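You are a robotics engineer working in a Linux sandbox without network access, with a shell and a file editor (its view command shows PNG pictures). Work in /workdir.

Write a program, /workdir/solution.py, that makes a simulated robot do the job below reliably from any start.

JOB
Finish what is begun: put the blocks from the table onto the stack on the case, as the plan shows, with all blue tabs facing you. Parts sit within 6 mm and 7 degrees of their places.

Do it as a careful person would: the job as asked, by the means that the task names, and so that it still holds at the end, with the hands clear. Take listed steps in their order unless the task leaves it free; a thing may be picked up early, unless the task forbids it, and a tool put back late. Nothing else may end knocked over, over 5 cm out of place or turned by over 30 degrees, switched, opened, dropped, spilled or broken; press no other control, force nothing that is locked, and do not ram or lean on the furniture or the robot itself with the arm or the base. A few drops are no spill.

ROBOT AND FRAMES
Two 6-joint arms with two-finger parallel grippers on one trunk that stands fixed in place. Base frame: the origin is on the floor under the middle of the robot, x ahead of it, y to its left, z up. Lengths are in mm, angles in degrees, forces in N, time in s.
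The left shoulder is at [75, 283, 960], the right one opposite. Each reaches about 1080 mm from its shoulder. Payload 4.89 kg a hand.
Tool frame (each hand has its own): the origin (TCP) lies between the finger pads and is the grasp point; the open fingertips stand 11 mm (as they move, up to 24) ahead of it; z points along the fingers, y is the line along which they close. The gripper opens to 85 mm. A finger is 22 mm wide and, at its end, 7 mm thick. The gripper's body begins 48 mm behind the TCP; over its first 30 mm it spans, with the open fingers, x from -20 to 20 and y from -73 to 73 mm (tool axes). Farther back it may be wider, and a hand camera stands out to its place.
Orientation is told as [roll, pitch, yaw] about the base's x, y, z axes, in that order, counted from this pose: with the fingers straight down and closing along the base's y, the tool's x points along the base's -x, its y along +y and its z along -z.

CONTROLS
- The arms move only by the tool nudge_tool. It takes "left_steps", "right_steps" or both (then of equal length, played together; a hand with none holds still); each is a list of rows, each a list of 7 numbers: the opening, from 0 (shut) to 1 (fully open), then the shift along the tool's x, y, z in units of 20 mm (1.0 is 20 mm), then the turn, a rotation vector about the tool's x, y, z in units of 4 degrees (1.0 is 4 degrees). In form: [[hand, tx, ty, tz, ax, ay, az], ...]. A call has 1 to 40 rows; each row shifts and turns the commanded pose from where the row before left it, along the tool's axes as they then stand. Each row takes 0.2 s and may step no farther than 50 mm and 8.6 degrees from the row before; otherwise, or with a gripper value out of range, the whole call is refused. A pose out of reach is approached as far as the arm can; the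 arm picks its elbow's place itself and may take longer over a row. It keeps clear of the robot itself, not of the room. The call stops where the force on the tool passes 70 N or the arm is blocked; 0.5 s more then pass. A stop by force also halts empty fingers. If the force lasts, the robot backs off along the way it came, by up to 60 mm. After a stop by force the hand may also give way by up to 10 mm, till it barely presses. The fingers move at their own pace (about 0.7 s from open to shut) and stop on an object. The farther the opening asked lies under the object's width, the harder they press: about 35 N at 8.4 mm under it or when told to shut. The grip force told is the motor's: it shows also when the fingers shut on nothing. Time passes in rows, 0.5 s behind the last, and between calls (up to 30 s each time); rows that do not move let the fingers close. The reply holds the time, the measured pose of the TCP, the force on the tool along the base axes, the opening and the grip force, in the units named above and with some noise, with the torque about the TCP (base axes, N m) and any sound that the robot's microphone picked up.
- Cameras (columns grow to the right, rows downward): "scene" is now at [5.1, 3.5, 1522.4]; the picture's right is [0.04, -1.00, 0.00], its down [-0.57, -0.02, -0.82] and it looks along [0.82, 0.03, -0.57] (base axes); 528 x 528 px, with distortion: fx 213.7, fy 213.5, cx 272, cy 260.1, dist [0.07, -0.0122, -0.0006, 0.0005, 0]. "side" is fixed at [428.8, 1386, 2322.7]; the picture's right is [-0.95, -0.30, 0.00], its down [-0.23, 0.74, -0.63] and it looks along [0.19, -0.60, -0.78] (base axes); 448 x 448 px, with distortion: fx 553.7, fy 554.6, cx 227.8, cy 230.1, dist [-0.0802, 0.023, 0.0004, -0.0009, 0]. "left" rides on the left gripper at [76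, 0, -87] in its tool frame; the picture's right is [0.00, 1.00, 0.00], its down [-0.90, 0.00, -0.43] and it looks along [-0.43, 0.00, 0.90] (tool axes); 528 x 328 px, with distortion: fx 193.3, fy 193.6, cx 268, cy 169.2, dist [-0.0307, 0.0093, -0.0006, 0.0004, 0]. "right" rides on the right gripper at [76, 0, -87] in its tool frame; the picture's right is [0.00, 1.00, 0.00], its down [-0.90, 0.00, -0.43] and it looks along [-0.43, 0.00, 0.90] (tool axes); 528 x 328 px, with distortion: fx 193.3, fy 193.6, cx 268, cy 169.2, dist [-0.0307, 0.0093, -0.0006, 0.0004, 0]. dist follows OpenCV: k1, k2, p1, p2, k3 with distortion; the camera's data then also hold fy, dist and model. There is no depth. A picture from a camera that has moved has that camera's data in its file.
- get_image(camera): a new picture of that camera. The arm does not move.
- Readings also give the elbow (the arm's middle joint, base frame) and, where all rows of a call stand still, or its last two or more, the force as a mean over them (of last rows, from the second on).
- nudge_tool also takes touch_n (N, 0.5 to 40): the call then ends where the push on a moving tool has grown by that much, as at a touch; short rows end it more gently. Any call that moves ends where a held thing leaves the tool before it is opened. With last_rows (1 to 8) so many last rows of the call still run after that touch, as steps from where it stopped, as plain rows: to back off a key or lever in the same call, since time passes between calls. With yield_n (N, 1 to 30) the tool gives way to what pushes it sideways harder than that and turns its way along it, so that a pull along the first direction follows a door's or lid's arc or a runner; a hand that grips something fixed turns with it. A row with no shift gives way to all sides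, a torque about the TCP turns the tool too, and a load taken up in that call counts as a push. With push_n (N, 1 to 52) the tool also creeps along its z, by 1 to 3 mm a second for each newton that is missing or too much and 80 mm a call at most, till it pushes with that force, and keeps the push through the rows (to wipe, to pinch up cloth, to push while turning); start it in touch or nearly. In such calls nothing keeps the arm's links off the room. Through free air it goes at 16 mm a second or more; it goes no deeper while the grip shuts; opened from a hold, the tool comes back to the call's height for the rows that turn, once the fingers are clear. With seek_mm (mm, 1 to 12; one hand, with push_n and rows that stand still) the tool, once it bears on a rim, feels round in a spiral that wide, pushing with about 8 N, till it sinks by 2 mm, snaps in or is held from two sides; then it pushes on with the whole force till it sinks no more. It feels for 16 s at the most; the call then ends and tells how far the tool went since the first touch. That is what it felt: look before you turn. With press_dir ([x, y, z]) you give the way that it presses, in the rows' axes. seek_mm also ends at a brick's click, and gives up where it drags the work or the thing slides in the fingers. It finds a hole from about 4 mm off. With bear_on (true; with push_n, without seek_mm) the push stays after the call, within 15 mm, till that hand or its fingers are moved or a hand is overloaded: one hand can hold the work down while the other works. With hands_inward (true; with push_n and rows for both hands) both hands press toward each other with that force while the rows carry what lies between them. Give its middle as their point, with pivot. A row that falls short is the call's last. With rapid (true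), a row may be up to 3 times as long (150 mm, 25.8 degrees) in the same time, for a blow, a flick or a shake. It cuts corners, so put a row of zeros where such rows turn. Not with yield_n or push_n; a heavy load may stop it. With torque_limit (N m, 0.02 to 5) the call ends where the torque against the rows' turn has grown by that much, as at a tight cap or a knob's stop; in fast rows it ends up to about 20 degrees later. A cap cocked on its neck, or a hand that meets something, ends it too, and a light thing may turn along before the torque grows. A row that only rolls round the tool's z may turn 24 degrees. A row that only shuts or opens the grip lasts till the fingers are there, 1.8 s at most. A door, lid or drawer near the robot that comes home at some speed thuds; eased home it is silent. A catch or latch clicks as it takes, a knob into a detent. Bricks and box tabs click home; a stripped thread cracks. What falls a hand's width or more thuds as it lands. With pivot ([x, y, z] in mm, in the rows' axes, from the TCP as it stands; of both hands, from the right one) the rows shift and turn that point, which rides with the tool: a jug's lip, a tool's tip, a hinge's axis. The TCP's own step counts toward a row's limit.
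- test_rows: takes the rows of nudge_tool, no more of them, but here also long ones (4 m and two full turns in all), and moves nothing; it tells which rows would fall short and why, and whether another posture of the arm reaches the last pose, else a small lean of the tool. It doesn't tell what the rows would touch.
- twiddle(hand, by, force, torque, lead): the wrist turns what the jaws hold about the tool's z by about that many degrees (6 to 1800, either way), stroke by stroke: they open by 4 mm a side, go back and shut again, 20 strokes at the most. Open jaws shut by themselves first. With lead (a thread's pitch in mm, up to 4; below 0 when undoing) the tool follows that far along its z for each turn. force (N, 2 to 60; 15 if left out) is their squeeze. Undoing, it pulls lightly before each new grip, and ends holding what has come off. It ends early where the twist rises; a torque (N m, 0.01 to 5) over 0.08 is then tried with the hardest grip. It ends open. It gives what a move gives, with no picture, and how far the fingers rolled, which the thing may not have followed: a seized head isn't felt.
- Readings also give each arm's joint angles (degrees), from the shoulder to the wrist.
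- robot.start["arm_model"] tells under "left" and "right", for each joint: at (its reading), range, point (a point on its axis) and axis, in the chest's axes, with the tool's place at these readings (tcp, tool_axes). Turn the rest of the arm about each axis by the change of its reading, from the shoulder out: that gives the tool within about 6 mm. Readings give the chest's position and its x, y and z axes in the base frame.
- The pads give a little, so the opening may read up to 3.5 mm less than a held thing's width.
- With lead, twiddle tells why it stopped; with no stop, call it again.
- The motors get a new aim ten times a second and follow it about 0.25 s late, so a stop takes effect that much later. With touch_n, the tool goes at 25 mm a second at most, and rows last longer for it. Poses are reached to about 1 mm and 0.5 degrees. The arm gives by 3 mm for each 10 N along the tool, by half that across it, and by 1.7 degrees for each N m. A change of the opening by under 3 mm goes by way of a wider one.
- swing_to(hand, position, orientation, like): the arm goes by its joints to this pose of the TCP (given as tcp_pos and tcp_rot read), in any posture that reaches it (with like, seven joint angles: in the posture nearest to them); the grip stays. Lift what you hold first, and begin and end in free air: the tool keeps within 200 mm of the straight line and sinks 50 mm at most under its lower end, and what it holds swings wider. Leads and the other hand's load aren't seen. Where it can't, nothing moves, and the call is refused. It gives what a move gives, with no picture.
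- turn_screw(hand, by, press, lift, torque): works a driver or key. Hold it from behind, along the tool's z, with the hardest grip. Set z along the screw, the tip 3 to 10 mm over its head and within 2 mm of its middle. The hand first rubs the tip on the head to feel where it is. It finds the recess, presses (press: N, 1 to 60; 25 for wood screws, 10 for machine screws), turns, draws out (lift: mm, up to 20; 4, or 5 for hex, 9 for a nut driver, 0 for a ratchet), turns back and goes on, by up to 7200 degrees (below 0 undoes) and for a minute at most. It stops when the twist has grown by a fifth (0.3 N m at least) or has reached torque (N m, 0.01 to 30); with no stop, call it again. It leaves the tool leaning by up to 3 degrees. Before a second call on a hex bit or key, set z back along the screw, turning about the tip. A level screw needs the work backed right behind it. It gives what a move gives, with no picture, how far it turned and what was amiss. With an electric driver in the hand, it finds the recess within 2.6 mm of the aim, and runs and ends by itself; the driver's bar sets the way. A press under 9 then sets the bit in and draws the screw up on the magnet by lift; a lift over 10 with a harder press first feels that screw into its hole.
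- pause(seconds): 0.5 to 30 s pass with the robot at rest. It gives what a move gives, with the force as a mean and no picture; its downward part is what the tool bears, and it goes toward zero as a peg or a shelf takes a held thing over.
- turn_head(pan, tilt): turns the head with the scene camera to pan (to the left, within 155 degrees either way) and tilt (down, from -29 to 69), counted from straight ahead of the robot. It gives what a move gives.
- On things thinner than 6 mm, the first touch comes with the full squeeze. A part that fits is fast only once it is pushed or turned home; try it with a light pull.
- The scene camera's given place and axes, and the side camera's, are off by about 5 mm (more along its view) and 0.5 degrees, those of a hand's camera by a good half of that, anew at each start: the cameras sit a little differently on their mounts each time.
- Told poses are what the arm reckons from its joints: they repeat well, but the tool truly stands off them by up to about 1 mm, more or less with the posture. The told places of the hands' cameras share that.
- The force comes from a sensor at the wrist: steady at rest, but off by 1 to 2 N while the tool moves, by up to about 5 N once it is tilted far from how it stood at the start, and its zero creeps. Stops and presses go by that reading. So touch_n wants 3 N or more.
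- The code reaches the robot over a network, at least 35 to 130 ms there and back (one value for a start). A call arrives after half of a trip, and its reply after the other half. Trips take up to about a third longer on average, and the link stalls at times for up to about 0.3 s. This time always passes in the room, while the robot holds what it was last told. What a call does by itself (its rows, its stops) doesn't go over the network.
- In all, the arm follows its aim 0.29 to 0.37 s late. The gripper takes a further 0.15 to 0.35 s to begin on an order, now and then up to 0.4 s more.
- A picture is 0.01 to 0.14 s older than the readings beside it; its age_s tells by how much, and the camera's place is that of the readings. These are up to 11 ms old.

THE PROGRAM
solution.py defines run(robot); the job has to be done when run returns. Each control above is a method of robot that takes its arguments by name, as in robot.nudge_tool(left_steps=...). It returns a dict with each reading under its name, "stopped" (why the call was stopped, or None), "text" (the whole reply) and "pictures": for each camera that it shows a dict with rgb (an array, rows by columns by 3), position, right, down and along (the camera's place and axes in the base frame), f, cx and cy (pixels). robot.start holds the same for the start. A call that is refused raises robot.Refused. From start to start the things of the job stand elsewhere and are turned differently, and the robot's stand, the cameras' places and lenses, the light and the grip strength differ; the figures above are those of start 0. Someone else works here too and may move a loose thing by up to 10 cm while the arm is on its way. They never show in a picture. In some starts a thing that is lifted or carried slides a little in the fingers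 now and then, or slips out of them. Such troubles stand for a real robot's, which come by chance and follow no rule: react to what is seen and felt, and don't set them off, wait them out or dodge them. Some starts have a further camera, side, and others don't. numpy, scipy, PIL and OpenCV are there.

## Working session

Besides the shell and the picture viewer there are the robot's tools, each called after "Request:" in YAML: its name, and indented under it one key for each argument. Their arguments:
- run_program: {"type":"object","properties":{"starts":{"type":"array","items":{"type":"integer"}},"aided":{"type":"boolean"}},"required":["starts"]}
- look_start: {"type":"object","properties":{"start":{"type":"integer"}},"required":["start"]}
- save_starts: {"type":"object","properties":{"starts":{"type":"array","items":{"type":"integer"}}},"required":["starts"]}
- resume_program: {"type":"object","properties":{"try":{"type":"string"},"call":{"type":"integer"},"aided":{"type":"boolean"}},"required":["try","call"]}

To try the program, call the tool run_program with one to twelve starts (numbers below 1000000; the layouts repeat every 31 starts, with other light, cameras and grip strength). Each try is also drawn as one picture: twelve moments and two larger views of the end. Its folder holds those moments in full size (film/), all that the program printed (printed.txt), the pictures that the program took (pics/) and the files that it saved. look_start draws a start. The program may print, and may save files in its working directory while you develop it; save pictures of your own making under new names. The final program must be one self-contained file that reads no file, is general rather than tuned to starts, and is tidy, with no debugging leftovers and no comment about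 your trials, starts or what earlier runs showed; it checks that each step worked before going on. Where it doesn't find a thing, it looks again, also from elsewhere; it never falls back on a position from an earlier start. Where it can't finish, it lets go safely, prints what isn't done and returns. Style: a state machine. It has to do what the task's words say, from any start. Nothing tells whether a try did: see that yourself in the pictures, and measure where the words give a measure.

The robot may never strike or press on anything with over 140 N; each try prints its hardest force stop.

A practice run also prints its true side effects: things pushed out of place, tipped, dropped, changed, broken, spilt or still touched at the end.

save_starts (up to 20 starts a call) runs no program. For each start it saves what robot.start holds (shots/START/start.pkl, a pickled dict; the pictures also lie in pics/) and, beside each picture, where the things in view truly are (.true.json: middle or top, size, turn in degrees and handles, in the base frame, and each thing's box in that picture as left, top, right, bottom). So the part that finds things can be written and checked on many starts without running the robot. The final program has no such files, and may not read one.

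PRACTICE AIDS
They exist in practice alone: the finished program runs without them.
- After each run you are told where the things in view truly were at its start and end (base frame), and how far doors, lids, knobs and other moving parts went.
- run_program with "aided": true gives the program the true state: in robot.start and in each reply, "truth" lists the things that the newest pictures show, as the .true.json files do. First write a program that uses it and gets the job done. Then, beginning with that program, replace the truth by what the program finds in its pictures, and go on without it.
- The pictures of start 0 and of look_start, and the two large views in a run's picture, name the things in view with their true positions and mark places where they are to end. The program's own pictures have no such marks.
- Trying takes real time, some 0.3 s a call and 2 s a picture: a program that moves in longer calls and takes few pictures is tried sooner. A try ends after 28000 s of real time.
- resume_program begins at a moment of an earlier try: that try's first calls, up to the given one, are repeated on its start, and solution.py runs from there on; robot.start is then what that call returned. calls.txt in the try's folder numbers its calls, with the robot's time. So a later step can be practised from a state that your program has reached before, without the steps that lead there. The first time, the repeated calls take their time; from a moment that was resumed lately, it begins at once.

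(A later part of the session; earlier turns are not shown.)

```bash
cd /workdir/dev && ls -la && cat build.sh && wc -l p*.py harness.py && cat p1.py
```

```text
total 756
drwxr-xr-x 2 agent agent   4096 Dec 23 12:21 .
drwxr-xr-x 8 agent agent   4096 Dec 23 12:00 ..
-rw-r--r-- 1 agent agent   4212 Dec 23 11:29 aided.py
-rw-r--r-- 1 agent agent   1679 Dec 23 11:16 base0.py
-rwxr-xr-x 1 agent agent    295 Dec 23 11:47 build.sh
-rw-r--r-- 1 agent agent 543062 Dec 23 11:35 col.pkl
-rw-r--r-- 1 agent agent   2431 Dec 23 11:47 harness.py
-rw-r--r-- 1 agent agent    374 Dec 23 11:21 lay.py
-rw-r--r-- 1 agent agent   4279 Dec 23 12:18 lib.py
-rw-r--r-- 1 agent agent    574 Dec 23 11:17 mont.py
-rw-r--r-- 1 agent agent  18323 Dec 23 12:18 p1.py
-rw-r--r-- 1 agent agent  15037 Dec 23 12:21 p2.py
-rw-r--r-- 1 agent agent   5787 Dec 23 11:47 p2b.py
-rw-r--r-- 1 agent agent  13515 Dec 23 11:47 p3.py
-rw-r--r-- 1 agent agent   7780 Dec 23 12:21 p3b.py
-rw-r--r-- 1 agent agent  14745 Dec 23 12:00 p4.py
-rw-r--r-- 1 agent agent    772 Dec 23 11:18 t1.py
-rw-r--r-- 1 agent agent    479 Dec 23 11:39 t10.py
-rw-r--r-- 1 agent agent   1248 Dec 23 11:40 t11.py
-rw-r--r-- 1 agent agent    899 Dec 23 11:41 t12.py
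-rw-r--r-- 1 agent agent   1477 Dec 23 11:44 t13.py
-rw-r--r-- 1 agent agent   1397 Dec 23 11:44 t14.py
-rw-r--r-- 1 agent agent    686 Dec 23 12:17 t15.py
-rw-r--r-- 1 agent agent   1804 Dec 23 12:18 t16.py
-rw-r--r-- 1 agent agent   1061 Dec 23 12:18 t17.py
-rw-r--r-- 1 agent agent    392 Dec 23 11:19 t2.py
-rw-r--r-- 1 agent agent   1076 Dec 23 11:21 t3.py
-rw-r--r-- 1 agent agent    615 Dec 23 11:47 t4.py
-rw-r--r-- 1 agent agent    352 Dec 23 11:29 t5.py
-rw-r--r-- 1 agent agent   2237 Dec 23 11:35 t6.py
-rw-r--r-- 1 agent agent    837 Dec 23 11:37 t7.py
-rw-r--r-- 1 agent agent   1113 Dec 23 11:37 t8.py
-rw-r--r-- 1 agent agent   1364 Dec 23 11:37 t9.py
-rw-r--r-- 1 agent agent   1434 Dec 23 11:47 truth.py
-rw-r--r-- 1 agent agent    923 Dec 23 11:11 v1.py
-rw-r--r-- 1 agent agent    518 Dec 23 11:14 v2.py
-rw-r--r-- 1 agent agent    755 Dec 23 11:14 v3.py
-rw-r--r-- 1 agent agent    147 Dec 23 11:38 v4.py
-rw-r--r-- 1 agent agent    330 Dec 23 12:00 v5.py
-rw-r--r-- 1 agent agent    289 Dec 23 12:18 v6.py
#!/bin/bash
cd /workdir/dev
if [ "$1" = final ]; then cat p1.py p2.py p2b.py p3.py p3b.py p4.py | grep -v '^ *DBG(' > ../solution.py
else cat p1.py p2.py p2b.py p3.py p3b.py p4.py harness.py > ../solution.py; fi
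python -m py_compile ../solution.py && rm -rf ../__pycache__; wc -l ../solution.py
  429 p1.py
  286 p2.py
  110 p2b.py
  265 p3.py
  158 p3b.py
  343 p4.py
   37 harness.py
 1628 total
"""Finish the stack of blocks on the case, as the plan on the board shows.

A state machine (class Job) reads the plan, finds the blocks with the hand cameras,
takes each one by its tab, stands it up and lowers it into its place.  A block that
is out of reach or does not lie tab up is first laid down again.

Units are mm, degrees and N; poses are 4x4 matrices in the base frame.  A block's
frame sits in the middle of its tab's cube: x to the plan's right, y to the plan's
top, z out along the tab.  The stack's frame has the same axes and sits in the
plan's lower left cell.
"""
import collections
import itertools

import cv2
import numpy as np
from scipy import ndimage
from scipy.sparse.csgraph import dijkstra
from scipy.spatial import ConvexHull
from scipy.spatial.transform import Rotation

# The blocks: cubes on a grid, one of them with an angled rib (the tab) on its face.
PITCH = 37.5
CUBE = 36.7
PLAY = PITCH - CUBE
RIB_HEIGHT = 13.3
RIB_THICK = 4.2
RIB_OUT = 17.6
RIB_END = 17.5

# The hand, in the tool frame.
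FULL_OPEN = 85.0
FINGER_WIDTH = 22.0
CAMERA_MOUNT = np.array([[0.0, -0.9028, -0.4301, 76.0],
                         [1.0, 0.0, 0.0, 0.0],
                         [0.0, -0.4301, 0.9028, -87.0],
                         [0.0, 0.0, 0.0, 1.0]])
DOWN = np.diag([-1.0, 1.0, -1.0])
UP = np.array([0.0, 0.0, 1.0])

# Distances kept while handling a block.
TIP_GAP = 1.2
HOVER = 45.0
LIFT = 45.0
BACK_OFF = 45.0


class Trouble(Exception):
    """A step did not have the result it should have."""


# ---------------------------------------------------------------- geometry

def frame(rot=np.eye(3), pos=(0, 0, 0)):
    pose = np.eye(4)
    pose[:3, :3], pose[:3, 3] = rot, pos
    return pose


def turn(axes, *angles):
    return Rotation.from_euler(axes, np.squeeze(angles), degrees=True).as_matrix()


def inv(pose):
    return np.linalg.inv(pose)


def apply(pose, points):
    return np.asarray(points) @ pose[:3, :3].T + pose[:3, 3]


def shifted(pose, by):
    return frame(pose[:3, :3], pose[:3, 3] + by)


def unit(v):
    return v / np.maximum(np.linalg.norm(v, axis=-1, keepdims=True), 1e-9)


def to_step(pose):
    """A pose as six numbers: shift and rotation vector."""
    return np.r_[pose[:3, 3], Rotation.from_matrix(pose[:3, :3]).as_rotvec(degrees=True)]


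def from_step(step):
    return frame(Rotation.from_rotvec(step[3:], degrees=True).as_matrix(), step[:3])


def apart(a, b):
    """Distance and angle between two poses."""
    step = to_step(inv(a) @ b)
    return np.linalg.norm(step[:3]), np.linalg.norm(step[3:])


def near(a, b, mm, degrees):
    distance, angle = apart(a, b)
    return distance <= mm and angle <= degrees


class Boxes:
    """Boxes in space: their middles, axes and half sizes."""

    def __init__(self, middle=(), half=(), axes=None):
        self.middle = np.array(middle, float).reshape(-1, 3)
        self.half = np.array(half, float).reshape(-1, 3)
        self.axes = np.tile(np.eye(3), (len(self.middle), 1, 1)) if axes is None else axes

    def __len__(self):
        return len(self.middle)

    def __add__(self, other):
        return Boxes(np.r_[self.middle, other.middle], np.r_[self.half, other.half],
                     np.concatenate([self.axes, other.axes]))

    def at(self, pose):
        return Boxes(apply(pose, self.middle), self.half, pose[:3, :3] @ self.axes)

    def points(self, steps=(-1, 1)):
        local = np.array(list(itertools.product(steps, repeat=3))) * self.half[:, None]
        return (local @ self.axes.transpose(0, 2, 1) + self.middle[:, None]).reshape(-1, 3)

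    def distance(self, points):
        """From each point to the nearest box."""
        local = (points - self.middle[:, None]) @ self.axes
        out = np.maximum(np.abs(local) - self.half[:, None], 0)
        return np.sqrt((out * out).sum(2).min(0, initial=1e12))

    def first_hit(self, origin, rays):
        """For each ray the first box that it meets (-1 for none) and how far away."""
        start = (origin - self.middle)[:, None] @ self.axes
        rate = 1 / (rays @ self.axes + 1e-12)
        mid, span = -start * rate, self.half[:, None] * np.abs(rate)
        enter, leave = (mid - span).max(2), (mid + span).min(2)
        enter = np.where((enter < leave) & (enter > 0), enter, np.inf)
        enter = np.vstack([np.full(len(rays), 1e9), enter])
        return enter.argmin(0) - 1, enter.min(0)


class Block:
    """A piece of the plan, and what is known of the real block."""

    def __init__(self, colour, cells, tab):
        self.colour, self.cells, self.tab = colour, sorted(cells), tab
        self.name = f"{colour} block of column {tab[0] + 1}, row {tab[1] + 1}"
        self.column = np.mean([c for c, _ in cells])
        self.bottom = min(r for _, r in cells)
        self.cubes = np.array([[c - tab[0], r - tab[1], 0] for c, r in self.cells]) * PITCH
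        self.middle = self.cubes.mean(0)
        along, across = (RIB_END - RIB_OUT) / 2, RIB_OUT - RIB_THICK / 2
        length, rise = RIB_END + RIB_OUT, (CUBE + RIB_HEIGHT) / 2
        self.body = Boxes(self.cubes, np.full(self.cubes.shape, CUBE / 2))
        self.ribs = Boxes([[along, across, rise], [-across, -along, rise]],
                          np.array([[length, RIB_THICK, RIB_HEIGHT],
                                    [RIB_THICK, length, RIB_HEIGHT]]) / 2)
        pairs = [(a, b) for a, b in itertools.combinations(self.cubes, 2)
                 if np.linalg.norm(a - b) < 1.1 * PITCH]
        self.filling = Boxes([(a + b) / 2 for a, b in pairs],
                             [(np.abs(a - b) + CUBE) / 2 for a, b in pairs])
        self.solid = self.ribs + self.filling
        self.corners = self.solid.points()
        self.skin = np.r_[self.body.points((-1, 0, 1)), self.ribs.points()]
        self.slot = frame(pos=(tab[0] * PITCH, tab[1] * PITCH, 0))
        self.steady = self.rests(margin=8)
        self.model = Model.of((self, frame()))
        self.pose = None
        self.stacked = False

    def rests(self, margin=-1.0):
        """The rotations in which the block can lie on a level surface, tab up first.

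        Its middle has to be over the outline of its support, by the margin."""
        normals = ConvexHull(self.corners).equations[:, :3]
        found = []
        for down in sorted(np.unique(normals.round(6) + 0, axis=0), key=lambda d: d[2]):
            rot = Rotation.align_vectors([-UP], [down])[0].as_matrix()
            points = (self.corners - self.middle) @ rot.T
            support = points[points[:, 2] < points[:, 2].min() + 0.01, :2]
            if ConvexHull(support).equations[:, 2].max() < -margin:
                found.append(rot)
        return found

    def lying(self, rot, spot, level):
        """The pose with this rotation, the middle over the spot and the foot at the level."""
        pos = np.r_[spot[:2], 0] - rot @ self.middle
        pos[2] = level - (self.corners @ rot[2]).min()
        return frame(rot, pos)

    def foot(self):
        return apply(self.pose, self.corners)[:, 2].min()

    def centre(self):
        return apply(self.pose, self.middle)


def fingertip(opening):
    """How far the fingertips stand ahead of the TCP; the fingers swing on 57 mm links."""
    return np.sqrt(57.0 ** 2 - (opening / 2 - 6) ** 2) - 33.0


def hand_balls(opening):
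    """Balls (x, y, z, radius) that fill the fingers, the gripper and its camera."""
    tip, inner = fingertip(opening), opening / 2
    balls = [(82, 0, -98, 30), (55, 0, -120, 22), (0, 0, -88, 40), (0, 0, -125, 44),
             (0, 0, -165, 44), (0, 0, -205, 44), (0, 0, -255, 50)]
    for side in (-1, 1):
        for x in (-7.5, 0, 7.5):
            balls += [(x, side * (inner + 3.5), tip - back, 3.5) for back in (3.5, 9)]
        for x in (-4, 4):
            balls += [(x, side * (inner + 7), tip - back, 7) for back in (15, 24, 33)]
        balls += [(0, side * (inner + 12), tip - 46, 12), (0, side * (inner + 20), tip - 62, 17),
                  (0, side * 55, -78, 21), (0, side * 25, -68, 20)]
    return np.array(balls, float)


# ---------------------------------------------------------------- the arms

class Kinematics:
    """Closed-form model of one arm, elbow up.

    Joints: pan, shoulder, elbow, wrist pitch, wrist yaw and roll."""

    def __init__(self, model, chest):
        point, axis = np.array(model["point"]), np.array(model["axis"])
        side = axis[1]
        self.base = point[0] + chest
        self.upper = np.linalg.norm(np.cross(point[3] - point[1], side))
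        self.fore = np.linalg.norm(np.cross(point[4] - point[3], side))
        self.fore_aside = (point[4] - point[0]) @ side
        self.wrist_aside = (point[5] - point[0]) @ side
        self.link = abs((point[6] - point[5]) @ axis[5])
        self.hand = abs((model["tcp"] - point[5]) @ axis[6])
        limits = np.array(model["range"])[[0, 1, 3, 4, 5, 6]] + [3, -3]
        limits[0], limits[2, 0], limits[4] = (-80, 80), 14, (-70, 70)
        self.low, self.high = limits.T

    def joints(self, pose, slack=0.0):
        """The joint angles for a pose of the tool, or None if it is out of reach."""
        x, y, z = pose[:3, 3] - self.hand * pose[:3, 2] - self.base
        out = np.sqrt(max(x * x + y * y - self.wrist_aside ** 2, 1))
        pan = np.arctan2(y, x) - np.arctan2(self.wrist_aside, out)
        c, s = np.cos(pan), np.sin(pan)
        m = np.array([[c, s, 0], [-s, c, 0], [0, 0, 1]]) @ pose[:3, :3] @ DOWN
        pitch = -np.arctan2(m[0, 2], m[2, 2])
        out, z = out - self.link * np.cos(pitch), z - self.link * np.sin(pitch)
        bend = (out * out + z * z - self.upper ** 2 - self.fore ** 2) / (2 * self.upper * self.fore)
        elbow = np.arccos(min(max(bend, -1), 1))
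        shoulder = np.arctan2(out, z) - np.arctan2(self.fore * np.sin(elbow),
                                                   self.upper + self.fore * np.cos(elbow))
        q = np.degrees([pan, shoulder, elbow, shoulder + elbow + pitch,
                        np.arctan2(-m[1, 2], np.hypot(m[1, 0], m[1, 1])),
                        np.arctan2(m[1, 0], m[1, 1])])
        return q if ((q >= self.low - slack) & (q <= self.high + slack)).all() else None

    def forward(self, q):
        """The tool's pose, and balls that fill the forearm and the wrist."""
        shoulder, fore, pitch = np.radians([q[1], q[1] + q[2], q[3] - q[1] - q[2]])
        elbow = np.array([self.upper * np.sin(shoulder), self.fore_aside,
                          self.upper * np.cos(shoulder)])
        wrist = elbow + self.fore * np.array([np.sin(fore), 0, np.cos(fore)])
        knuckle = np.array([wrist[0], self.wrist_aside, wrist[2]])
        link = np.array([np.cos(pitch), 0, np.sin(pitch)])
        plane = frame(turn("z", q[0]), self.base)
        rot = turn("YXZ", -np.degrees(pitch), q[4], q[5]) @ DOWN
        pose = plane @ frame(rot, knuckle + self.link * link + self.hand * rot[:, 2])
        middles = [*np.linspace(elbow, wrist, 9), wrist + 15 * unit(wrist - knuckle),
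                   (wrist + knuckle) / 2, knuckle - 15 * link, knuckle + 45 * link]
        return pose, np.c_[apply(plane, middles), [65, 55] + [44] * 7 + [50, 44, 50, 44]]


class Room:
    """What a moving arm has to keep clear of: the table's level and boxes on it."""

    def __init__(self, level=-np.inf, boxes=Boxes()):
        self.level, self.boxes = level, boxes

    def clearance(self, balls):
        gap = np.minimum(self.boxes.distance(balls[:, :3]), balls[:, 2] - self.level)
        return (gap - balls[:, 3]).min()


class Arm:
    """One arm: its readings, its moves and its camera."""

    def __init__(self, robot, side, readings):
        self.robot, self.side, self.readings = robot, side, readings
        self.sign = 1 if side == "left" else -1
        self.model = Kinematics(robot.start["arm_model"][side], readings["chest position"])
        self.asked = FULL_OPEN
        self.mount = CAMERA_MOUNT
        self.gains = np.ones(3)
        self.load = None
        self.grasp = None

    @property
    def pose(self):
        return frame(turn("xyz", *self.readings[self.side + "_tcp_rot"]) @ DOWN,
                     self.readings[self.side + "_tcp_pos"])

    @property
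    def opening(self):
        return self.readings[self.side + "_opening"]

    @property
    def force(self):
        return np.array(self.readings[self.side + "_contact_force"])

    def look(self):
        self.rest(1)
        picture = self.robot.get_image(camera=self.side)["pictures"][self.side]
        return View(picture, self.pose, self.opening, self.mount, self.gains)

    def play(self, steps, **guard):
        """Run steps given in the tool's axes; tell why they were stopped, if they were."""
        rows = [[self.asked / FULL_OPEN, *map(float, s / [20, 20, 20, 4, 4, 4])] for s in steps]
        for first in range(0, len(rows), 40):
            reply = self.robot.nudge_tool(**{self.side + "_steps": rows[first:first + 40]}, **guard)
            self.readings.update(reply)
            if reply["stopped"]:
                return reply["stopped"]
        return None

    def rest(self, rows=3):
        """Stand still and return the mean force."""
        self.play(np.zeros((rows, 6)))
        return self.force

    def grip(self, opening):
        self.asked = float(opening)
        self.rest(4)

    def follow(self, poses, **guard):
        return self.play([to_step(inv(a) @ b) for a, b in zip(poses, poses[1:])], **guard)

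    def line(self, goal, pace=12.0, **guard):
        """Go straight to a pose, so many mm a row."""
        start = self.pose
        step = to_step(inv(start) @ goal)
        distance, angle = apart(start, goal)
        shares = np.linspace(0, 1, 2 + int(max(distance / pace, angle / 4)))
        return self.follow([start @ from_step(step * s) for s in shares], **guard)

    def shift(self, by, pace=12.0, **guard):
        return self.line(shifted(self.pose, by), pace, **guard)

    def settle(self, goal):
        """Take out what a move has left short of its goal."""
        for _ in range(3):
            if near(self.pose, goal, 0.4, 0.25):
                break
            self.line(goal, 4.0)

    def balls(self, q, opening, load=None):
        """Balls that fill the arm, the hand and its load (points in the tool frame)."""
        pose, arm = self.model.forward(q)
        hand = hand_balls(opening)
        if load is not None:
            hand = np.r_[hand, np.c_[load, np.zeros(len(load))]]
        return np.r_[arm, np.c_[apply(pose, hand[:, :3]), hand[:, 3]]]

    def clearance(self, poses, room, opening, load=None):
        """The least clearance at these poses; below zero if one is out of reach."""
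        joints = [self.model.joints(pose) for pose in poses]
        if any(q is None for q in joints):
            return -np.inf
        return min(room.clearance(self.balls(q, opening, load)) for q in joints)

    def sweep(self, a, b, mm, degrees):
        """Joint angles from a to b, so close that no step of the tool is longer."""
        count = 2
        while True:
            joints = np.linspace(a, b, count)
            poses = [self.model.forward(q)[0] for q in joints]
            longest = max(np.max(np.divide(apart(p, n), (mm, degrees)))
                          for p, n in zip(poses, poses[1:]))
            longest = max(longest, np.abs(joints[1] - joints[0]).max() / (1.5 * degrees))
            if longest <= 1:
                return joints
            count = int((count - 1) * longest) + 2

    def route(self, goal, room):
        """Corners of a clear way to the goal, in joint angles."""
        start = self.pose
        load = None if self.load is None else apply(inv(self.grasp), self.load.skin)
        opening = max(self.opening, self.asked)
        nodes = [self.model.joints(start, slack=360), self.model.joints(goal)]
        if nodes[1] is None:
            raise Trouble(f"the {self.side} arm cannot reach its goal")
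        margin = min([14.0] + [room.clearance(self.balls(q, opening, load)) - 2 for q in nodes])
        half = self.model.forward((nodes[0] + nodes[1]) / 2)[0]
        chord = frame(half[:3, :3], (start[:3, 3] + goal[:3, 3]) / 2)
        for pose, back, rise in itertools.product((start, goal, half, chord), (0, 50, 130),
                                                  (0, 40, 90, 150, 220, 300)):
            inward = unit((self.model.base - pose[:3, 3]) * [1, 1, 0])
            q = self.model.joints(shifted(pose, back * inward + rise * UP))
            if q is not None:
                nodes.append(q)
        marks = np.array([np.r_[self.model.forward(q)[0][:3, 3], q] for q in nodes])
        cost = np.linalg.norm(marks[:, None] - marks, axis=2) + 20
        clear = set()
        while True:
            before = dijkstra(cost, indices=1, return_predecessors=True)[1]
            if before[0] < 0:
                raise Trouble(f"no clear way for the {self.side} arm")
            way = [0]
            while way[-1] != 1:
                way.append(before[way[-1]])
            for a, b in set(zip(way, way[1:])) - clear:
                if room.clearance(self.balls(nodes[b], opening, load)) < margin:
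                    cost[b] = cost[:, b] = np.inf
                elif all(room.clearance(self.balls(q, opening, load)) >= margin
                         for q in self.sweep(nodes[a], nodes[b], 14, 6)):
                    clear.add((a, b))
                else:
                    cost[a, b] = cost[b, a] = np.inf
            if clear.issuperset(zip(way, way[1:])):
                return [nodes[i] for i in way]

    def travel(self, goal, room):
        """Go to a pose by a clear way, with a soft start and end."""
        corners = self.route(goal, room)
        pace = (40, 8) if self.load is None else (28, 7)
        joints = np.vstack([corners[0]] + [self.sweep(a, b, *pace)[1:]
                                           for a, b in zip(corners, corners[1:])])
        last = len(joints) - 1
        times = np.unique(np.r_[np.arange(last + 1), 0.35, last - 0.35])
        joints = np.transpose([np.interp(times, np.arange(last + 1), q) for q in joints.T])
        stopped = self.follow([self.model.forward(q)[0] for q in joints])
        if stopped or not near(self.pose, goal, 8, 3):
            raise Trouble(f"the {self.side} arm did not arrive ({stopped})")
```

```bash
cd /workdir/dev && cat p2.py
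```

```text
# ---------------------------------------------------------------- seeing

# Ranges of hue (degrees) and saturation, and the least brightness.
PALETTE = {
    "red": (-1, 16, 0.62, 2, 0.15), "orange": (17, 33, 0.72, 2, 0.2),
    "yellow": (30, 55, 0.72, 2, 0.15), "green": (90, 138, 0.42, 2, 0.08),
    "teal": (144, 187, 0.42, 2, 0.1), "blue": (213, 250, 0.38, 2, 0.06),
    "purple": (255, 300, 0.36, 2, 0.1), "pink": (312, 359, 0.3, 0.85, 0.15),
    "white": (-200, 200, -1, 0.24, 0.28), "tab": (189, 213, 0.38, 2, 0.1),
    "wood": (17, 42, 0.28, 0.7, 0.3),
}
BLOCK_COLOURS = list(PALETTE)[:9]
EDGE_RADIUS = 2.0
KSH=0.5
GW=4
GK=1
GROOVE_DEPTH=0.7
GWT=1
BACKS=4
CW=1
FAINT=0.025
SCATTER = np.outer(np.arange(700), [0.7548777, 0.5698403]) % 1

# The rounded finger pads, as the boxes that give the same outline in the hand camera.
PAD_HALF = (9.75, 3.5, 18.5)
PAD_ASIDE = -1.4
PAD_INSET = 0.4


def finger_outlines(opening):
    """Corners of the convex parts of the fingers that the hand camera sees."""
    tip, inner = fingertip(opening), opening / 2
    parts = [(11.5, [(inner, tip), (inner + 7.5, tip), (inner, tip - 40), (inner + 7.5, tip - 40)]),
             (10.5, [(inner + 7, tip - 9), (inner + 14, tip - 12), (inner + 16, tip - 42),
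                     (inner + 2, tip - 42)]),
             (14.0, [(inner, tip - 41), (inner + 14, tip - 41), (21, -72), (8, -72)]),
             (13.5, [(inner + 8, tip - 41), (inner + 31, tip - 44), (inner + 34, tip - 52),
                     (70, -72), (20, -72)]),
             (19.5, [(0, -50), (24, -50), (24, -72), (0, -72)])]
    return [np.array([(x, side * y, z) for y, z in outline for x in (-half, half)])
            for half, outline in parts for side in (-1, 1)]


class View:
    """A picture of a hand camera, with the place it was taken from."""

    def __init__(self, picture, tool, opening, mount, gains):
        self.raw = cv2.GaussianBlur(np.asarray(picture["rgb"], np.float32) / 255, (0, 0), 0.6)
        self.focal = np.array([picture["f"], picture.get("fy", picture["f"])])
        self.centre = np.array([picture["cx"], picture["cy"]])
        self.lens = np.array(picture.get("dist", np.zeros(5)), float)
        self.tool, self.opening = tool, opening
        self.set_mount(mount)
        self.set_gains(gains)

    def set_gains(self, gains):
        self.rgb = self.raw * np.float32(gains)
        self.hsv = cv2.cvtColor(self.rgb, cv2.COLOR_RGB2HSV)
        self.shares = {}

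    def set_mount(self, mount):
        self.pose = self.tool @ mount
        self.eye = self.pose[:3, 3]
        self.usable = np.ones(self.raw.shape[:2], np.float32)
        for outline in finger_outlines(self.opening):
            self.hide(apply(self.tool, outline))

    def hide(self, corners):
        """Leave the part of the picture that these points span out of account."""
        if ((corners - self.eye) @ self.pose[:3, 2]).min() > 10:
            hull = cv2.convexHull(self.project(corners).round().astype(np.int32))
            cv2.fillConvexPoly(self.usable, hull, 0)

    def project(self, points):
        local = (points - self.eye) @ self.pose[:3, :3]
        x, y = np.clip(local[:, :2] / np.maximum(local[:, 2:], 1e-3), -3, 3).T
        k1, k2, p1, p2, k3 = self.lens
        r2 = np.minimum(x * x + y * y, 3.5)
        gain = 1 + r2 * (k1 + r2 * (k2 + r2 * k3))
        return np.c_[x * gain + 2 * p1 * x * y + p2 * (r2 + 2 * x * x),
                     y * gain + 2 * p2 * x * y + p1 * (r2 + 2 * y * y)] * self.focal + self.centre

    def flatten(self, pixels):
        """Pixels as points one unit ahead of an ideal camera."""
        bent = ((pixels - self.centre) / self.focal).reshape(-1, 1, 2)
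        return cv2.undistortPoints(bent, np.eye(3), self.lens)[:, 0]

    def rays(self, flat):
        return unit(np.c_[flat, np.ones(len(flat))]) @ self.pose[:3, :3].T

    def share(self, colour):
        """For each pixel, from 0 to 1, how well it has this colour."""
        if colour not in self.shares:
            hue, saturation, value = self.hsv.transpose(2, 0, 1)
            if colour == "finger":
                margins = [(0.45 - value) / 0.15]
            else:
                first, last, pale, vivid, dark = PALETTE[colour]
                off = np.abs((hue - (first + last) / 2 + 180) % 360 - 180)
                margins = [((last - first) / 2 - off) / 5, (saturation - pale) / 0.14,
                           (vivid - saturation) / 0.14, (value - dark) / 0.05]
            self.shares[colour] = np.prod(np.clip(np.array(margins) + 0.5, 0, 1), 0, np.float32)
        return self.shares[colour]


def sample(image, pixels):
    """The image's values at these pixels; zero outside."""
    spots = pixels.reshape(len(pixels), -1, 2).astype(np.float32)
    return cv2.remap(image, spots, None, cv2.INTER_LINEAR).reshape(pixels.shape[:-1] + image.shape[2:])


Fit = collections.namedtuple("Fit", "pose merit")


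def better(*fits):
    return max(fits, key=lambda fit: fit.merit)


class Model:
    """Coloured boxes that move as one, with points along their edges."""

    def __init__(self, parts):
        """parts: (colour, boxes to take edges from, boxes that fill it, edge radius)."""
        self.solid, self.colours, rows, tints = Boxes(), [], [], []
        for colour, boxes, filling, radius in parts:
            self.solid += filling
            self.colours += [colour] * len(filling)
            for middle, half, axes in zip(boxes.middle, boxes.half - radius, boxes.axes):
                for k, a, b in itertools.product(range(3), (-1, 1), (-1, 1)):
                    one, two = a * axes[:, k - 1], b * axes[:, k - 2]
                    edge = middle + one * half[k - 1] + two * half[k - 2]
                    joined = filling.distance(edge + 3 * radius * np.array([one, two])) < 0.1 * radius
                    if joined.all():
                        continue
                    if joined.any():
                        edge += (radius + np.where(joined, PLAY / 2, -GROOVE_DEPTH)) @ np.array([one, two])
                    count = max(1, round(half[k] / 2.2))
                    for t in (np.arange(count) - (count - 1) / 2) * 1.8 * half[k] / count:
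                        rows.append(np.r_[edge + t * axes[:, k], one, two, radius * ~joined.any(), joined.any()])
                        tints.append(colour)
        self.edges, self.tints, self.colours = np.array(rows), np.array(tints), np.array(self.colours)

    @staticmethod
    def of(*placed):
        """The model of blocks, each given with its pose in the model's frame."""
        parts = []
        for block, pose in placed:
            parts += [("tab", block.ribs.at(pose), block.ribs.at(pose), 0.0),
                      (block.colour, block.body.at(pose), block.filling.at(pose), EDGE_RADIUS)]
        return Model(parts)

    def seen(self, view, pose, others, rays):
        """The colour that each ray meets ("" for none, "other" for other boxes), and how far."""
        hit, depth = (self.solid.at(pose) + others).first_hit(view.eye, rays)
        return np.r_[self.colours, ["other"] * len(others), [""]][hit], depth

    def match(self, view, pose, others, reach):
        """Find the visible edges in a picture, within so many pixels of where the pose puts them.

        Returns, for each point, the pixels it moves with each of the pose's six steps,
        the pixels it has to move, and how distinct the edge is (0 to 1)."""
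        rot, radius = pose[:3, :3], self.edges[:, 9:10]
        point = apply(pose, self.edges[:, :3])
        one, two = self.edges[:, 3:6] @ rot.T, self.edges[:, 6:9] @ rot.T
        ray = unit(point - view.eye)
        facing = -np.c_[(ray * one).sum(1), (ray * two).sum(1)]
        crease = facing.min(1) > 0.03
        across = unit(np.cross(ray, np.cross(one, two)))
        across *= np.sign((across * (one + two)).sum(1, keepdims=True) + 1e-9)
        point += radius * np.where(crease[:, None], (one + two) / np.sqrt(2), across)
        pixel = view.project(point)
        keep = np.flatnonzero((facing.max(1) > 0.05) & (sample(view.usable, pixel) > 0.99))
        if not len(keep):
            return np.zeros((0, 6)), np.zeros(0), np.zeros(0)
        point, across, pixel, crease, tint = (a[keep] for a in (point, across, pixel, crease, self.tints))
        along = unit(view.project(point + np.cross(one, two)[keep]) - pixel)
        normal = along[:, ::-1] * [1, -1]
        scale = ((view.project(point + across) - pixel) * normal).sum(1)
        normal, scale = normal * np.sign(scale)[:, None], np.abs(scale) + 1e-6

        away, beside = np.linalg.norm(point - view.eye, axis=1), across * (0.5 + 1.6 / scale)[:, None]
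        inner, inner_depth = self.seen(view, pose, others, unit(point - beside - view.eye))
        outer, outer_depth = self.seen(view, pose, others, unit(point + beside - view.eye))
        depth = self.seen(view, pose, others, unit(point - view.eye))[1]
        valid = (inner == tint) & (depth > away - 2.5) & (crease == (outer == tint))
        for side in (-4, 4):
            valid &= sample(view.usable, pixel + side * normal) > 0.99

        offsets = np.arange(-reach - 3, reach + 3.1, 0.5)
        line = pixel[:, None] + offsets[:, None] * normal[:, None]
        profile = np.mean([sample(view.rgb, line + t * along[:, None] * np.maximum(scale, 0.6)[:, None, None])
                           for t in (-1.6, -0.8, 0, 0.8, 1.6)], 0)
        change = profile[:, 2:] - profile[:, :-2]
        shade = unit(np.roll(profile, BACKS, 1))[:, 1:-1] * ~crease[:, None, None]
        slope = np.linalg.norm(change - KSH * shade * (shade * change).sum(2, keepdims=True), axis=2)
        light = np.linalg.norm(profile, axis=2)
        dip = np.minimum(np.roll(light, GW, 1), np.roll(light, -GW, 1)) - light
        slope = np.where(self.edges[keep, 10:], GK*np.maximum(dip[:, 1:-1], 0), slope)
        slope *= np.minimum(sample(view.usable, line[:, 2:]), sample(view.usable, line[:, :-2])) > 0.99
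        own = np.zeros(line.shape[:2])
        for colour in set(tint):
            own[tint == colour] = sample(view.share(colour), line[tint == colour])
        inside, outside = own[:, 2:-10], own[:, 10:-2]
        before, here, after = slope[:, 4:-6], slope[:, 5:-5], slope[:, 6:-4]
        distinct = (here ** 2 / (here ** 2 + FAINT ** 2) * ((here >= before) & (here > after))
                    * (0.2 + 0.8 * inside) * (1 - 0.6 * np.abs(outside - crease[:, None])))
        best = (distinct * here ** 0.3 * np.exp(-(offsets[6:-6] / reach) ** 2)).argmax(1)
        before, here, after, distinct = (a[np.arange(len(best)), best]
                                         for a in (before, here, after, distinct))
        shift = offsets[6 + best] + 0.25 * (after - before) / np.maximum(2 * here - before - after, 1e-6)
        distinct = distinct * np.where(self.edges[keep,10],GWT,np.where(crease, CW, 1))
        push = across @ rot * scale[:, None]
        rates = np.c_[push, np.radians(np.cross(apply(inv(pose), point), push))]
        return rates[valid], np.clip(shift, -reach - 1, reach + 1)[valid], distinct[valid]

    def fit(self, views, pose, others, freedom, reaches=(8, 5, 3, 2, 2), axes=np.eye(3)):
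        """Move the pose until the edges lie on those of the pictures.

        freedom tells how far it may be expected to shift along the axes and turn about them.
        Returns the pose and the part of the edge points that then have an edge under them."""
        strain = np.kron(np.eye(2), pose[:3, :3].T @ axes) / freedom
        start, stiffness, support = pose, strain @ strain.T, 0.0
        for reach in reaches:
            found = [self.match(view, pose, others, reach) for view in views]
            rates, shift, distinct = (np.concatenate(a) for a in zip(*found))
            if len(shift) < 15:
                return pose, 0.0
            step, gone = np.zeros(6), to_step(inv(start) @ pose)
            for spread in (1.0, 0.6, 0.35, 0.25, 0.25):
                weight = distinct / (1 + ((shift - rates @ step) / (spread * reach)) ** 2) ** 2
                weighted = rates.T * weight / reach
                step = np.linalg.solve(weighted @ rates + stiffness, weighted @ shift - stiffness @ gone)
            pose = pose @ from_step(step)
            support = np.mean(np.minimum(distinct / 0.3, 1) * np.exp(-(shift - rates @ step) ** 2))
        return pose, support

    def overlap(self, views, pose, others=Boxes()):
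        """How well the colours in the pictures fill this pose's outline and no more (0 to 1)."""
        colours = sorted(set(self.colours))
        both, either = np.zeros(len(colours)), np.full(len(colours), 10.0)
        for view in views:
            corners = view.project(apply(pose, self.solid.points()))
            low, high = corners.min(0), corners.max(0)
            low, high = low - 0.12 * (high - low), high + 0.12 * (high - low)
            pixels = low + (high - low) * SCATTER
            pixels = pixels[sample(view.usable, pixels) > 0.99]
            if len(pixels):
                shown = self.seen(view, pose, others, view.rays(view.flatten(pixels)))[0]
                for i, colour in enumerate(colours):
                    share = sample(view.share(colour), pixels) * (shown != "other")
                    both[i] += share[shown == colour].sum()
                    either[i] += np.maximum(share, shown == colour).sum()
        weight = np.where(np.array(colours) == "tab", 3, 1)
        return (weight @ both) / (weight @ either)

    def best_fit(self, views, poses, others, freedom, axes=np.eye(3), tries=6):
        """The best fit that the likeliest of these poses lead to."""
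        if len(poses) > tries:
            poses = sorted(poses, key=lambda pose: -self.overlap(views, pose, others))[:tries]
        best = Fit(None, 0.0)
        for pose in poses:
            pose, support = self.fit(views, pose, others, freedom, (9, 6, 4, 3, 2, 2), axes)
            best = better(best, Fit(pose, np.sqrt(support * self.overlap(views, pose, others))))
        return best


def find_mount(views):
    """Where a camera sits on its hand, from the finger pads in its pictures."""
    inner, tip = views[0].opening / 2 + PAD_INSET, fingertip(views[0].opening) - PAD_INSET
    pads = Boxes([(PAD_ASIDE, side * (inner + PAD_HALF[1]), tip - PAD_HALF[2]) for side in (-1, 1)],
                 [PAD_HALF] * 2)
    model = Model([("finger", pads, pads, 0.0)])
    x, y, z = model.edges[:, :3].T
    outline = (z > tip - 1) | ((x < 0) & (np.abs(y) < inner + 1) & (z > tip - 35))
    model.edges, model.tints = model.edges[outline], model.tints[outline]
    shifts = []
    for view in views:
        view.usable[:] = 1
        pose, support = model.fit([view], view.tool, Boxes(), [5, 5, 5, 0.01, 0.01, 0.01], (14, 8, 4, 2, 2))
        if support > 0.6:
            shifts.append((inv(view.tool) @ pose)[:3, 3])
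    if not shifts:
        raise Trouble("a hand camera does not show its fingers")
    return shifted(inv(views[0].tool) @ views[0].pose, -np.median(shifts, axis=0))
```

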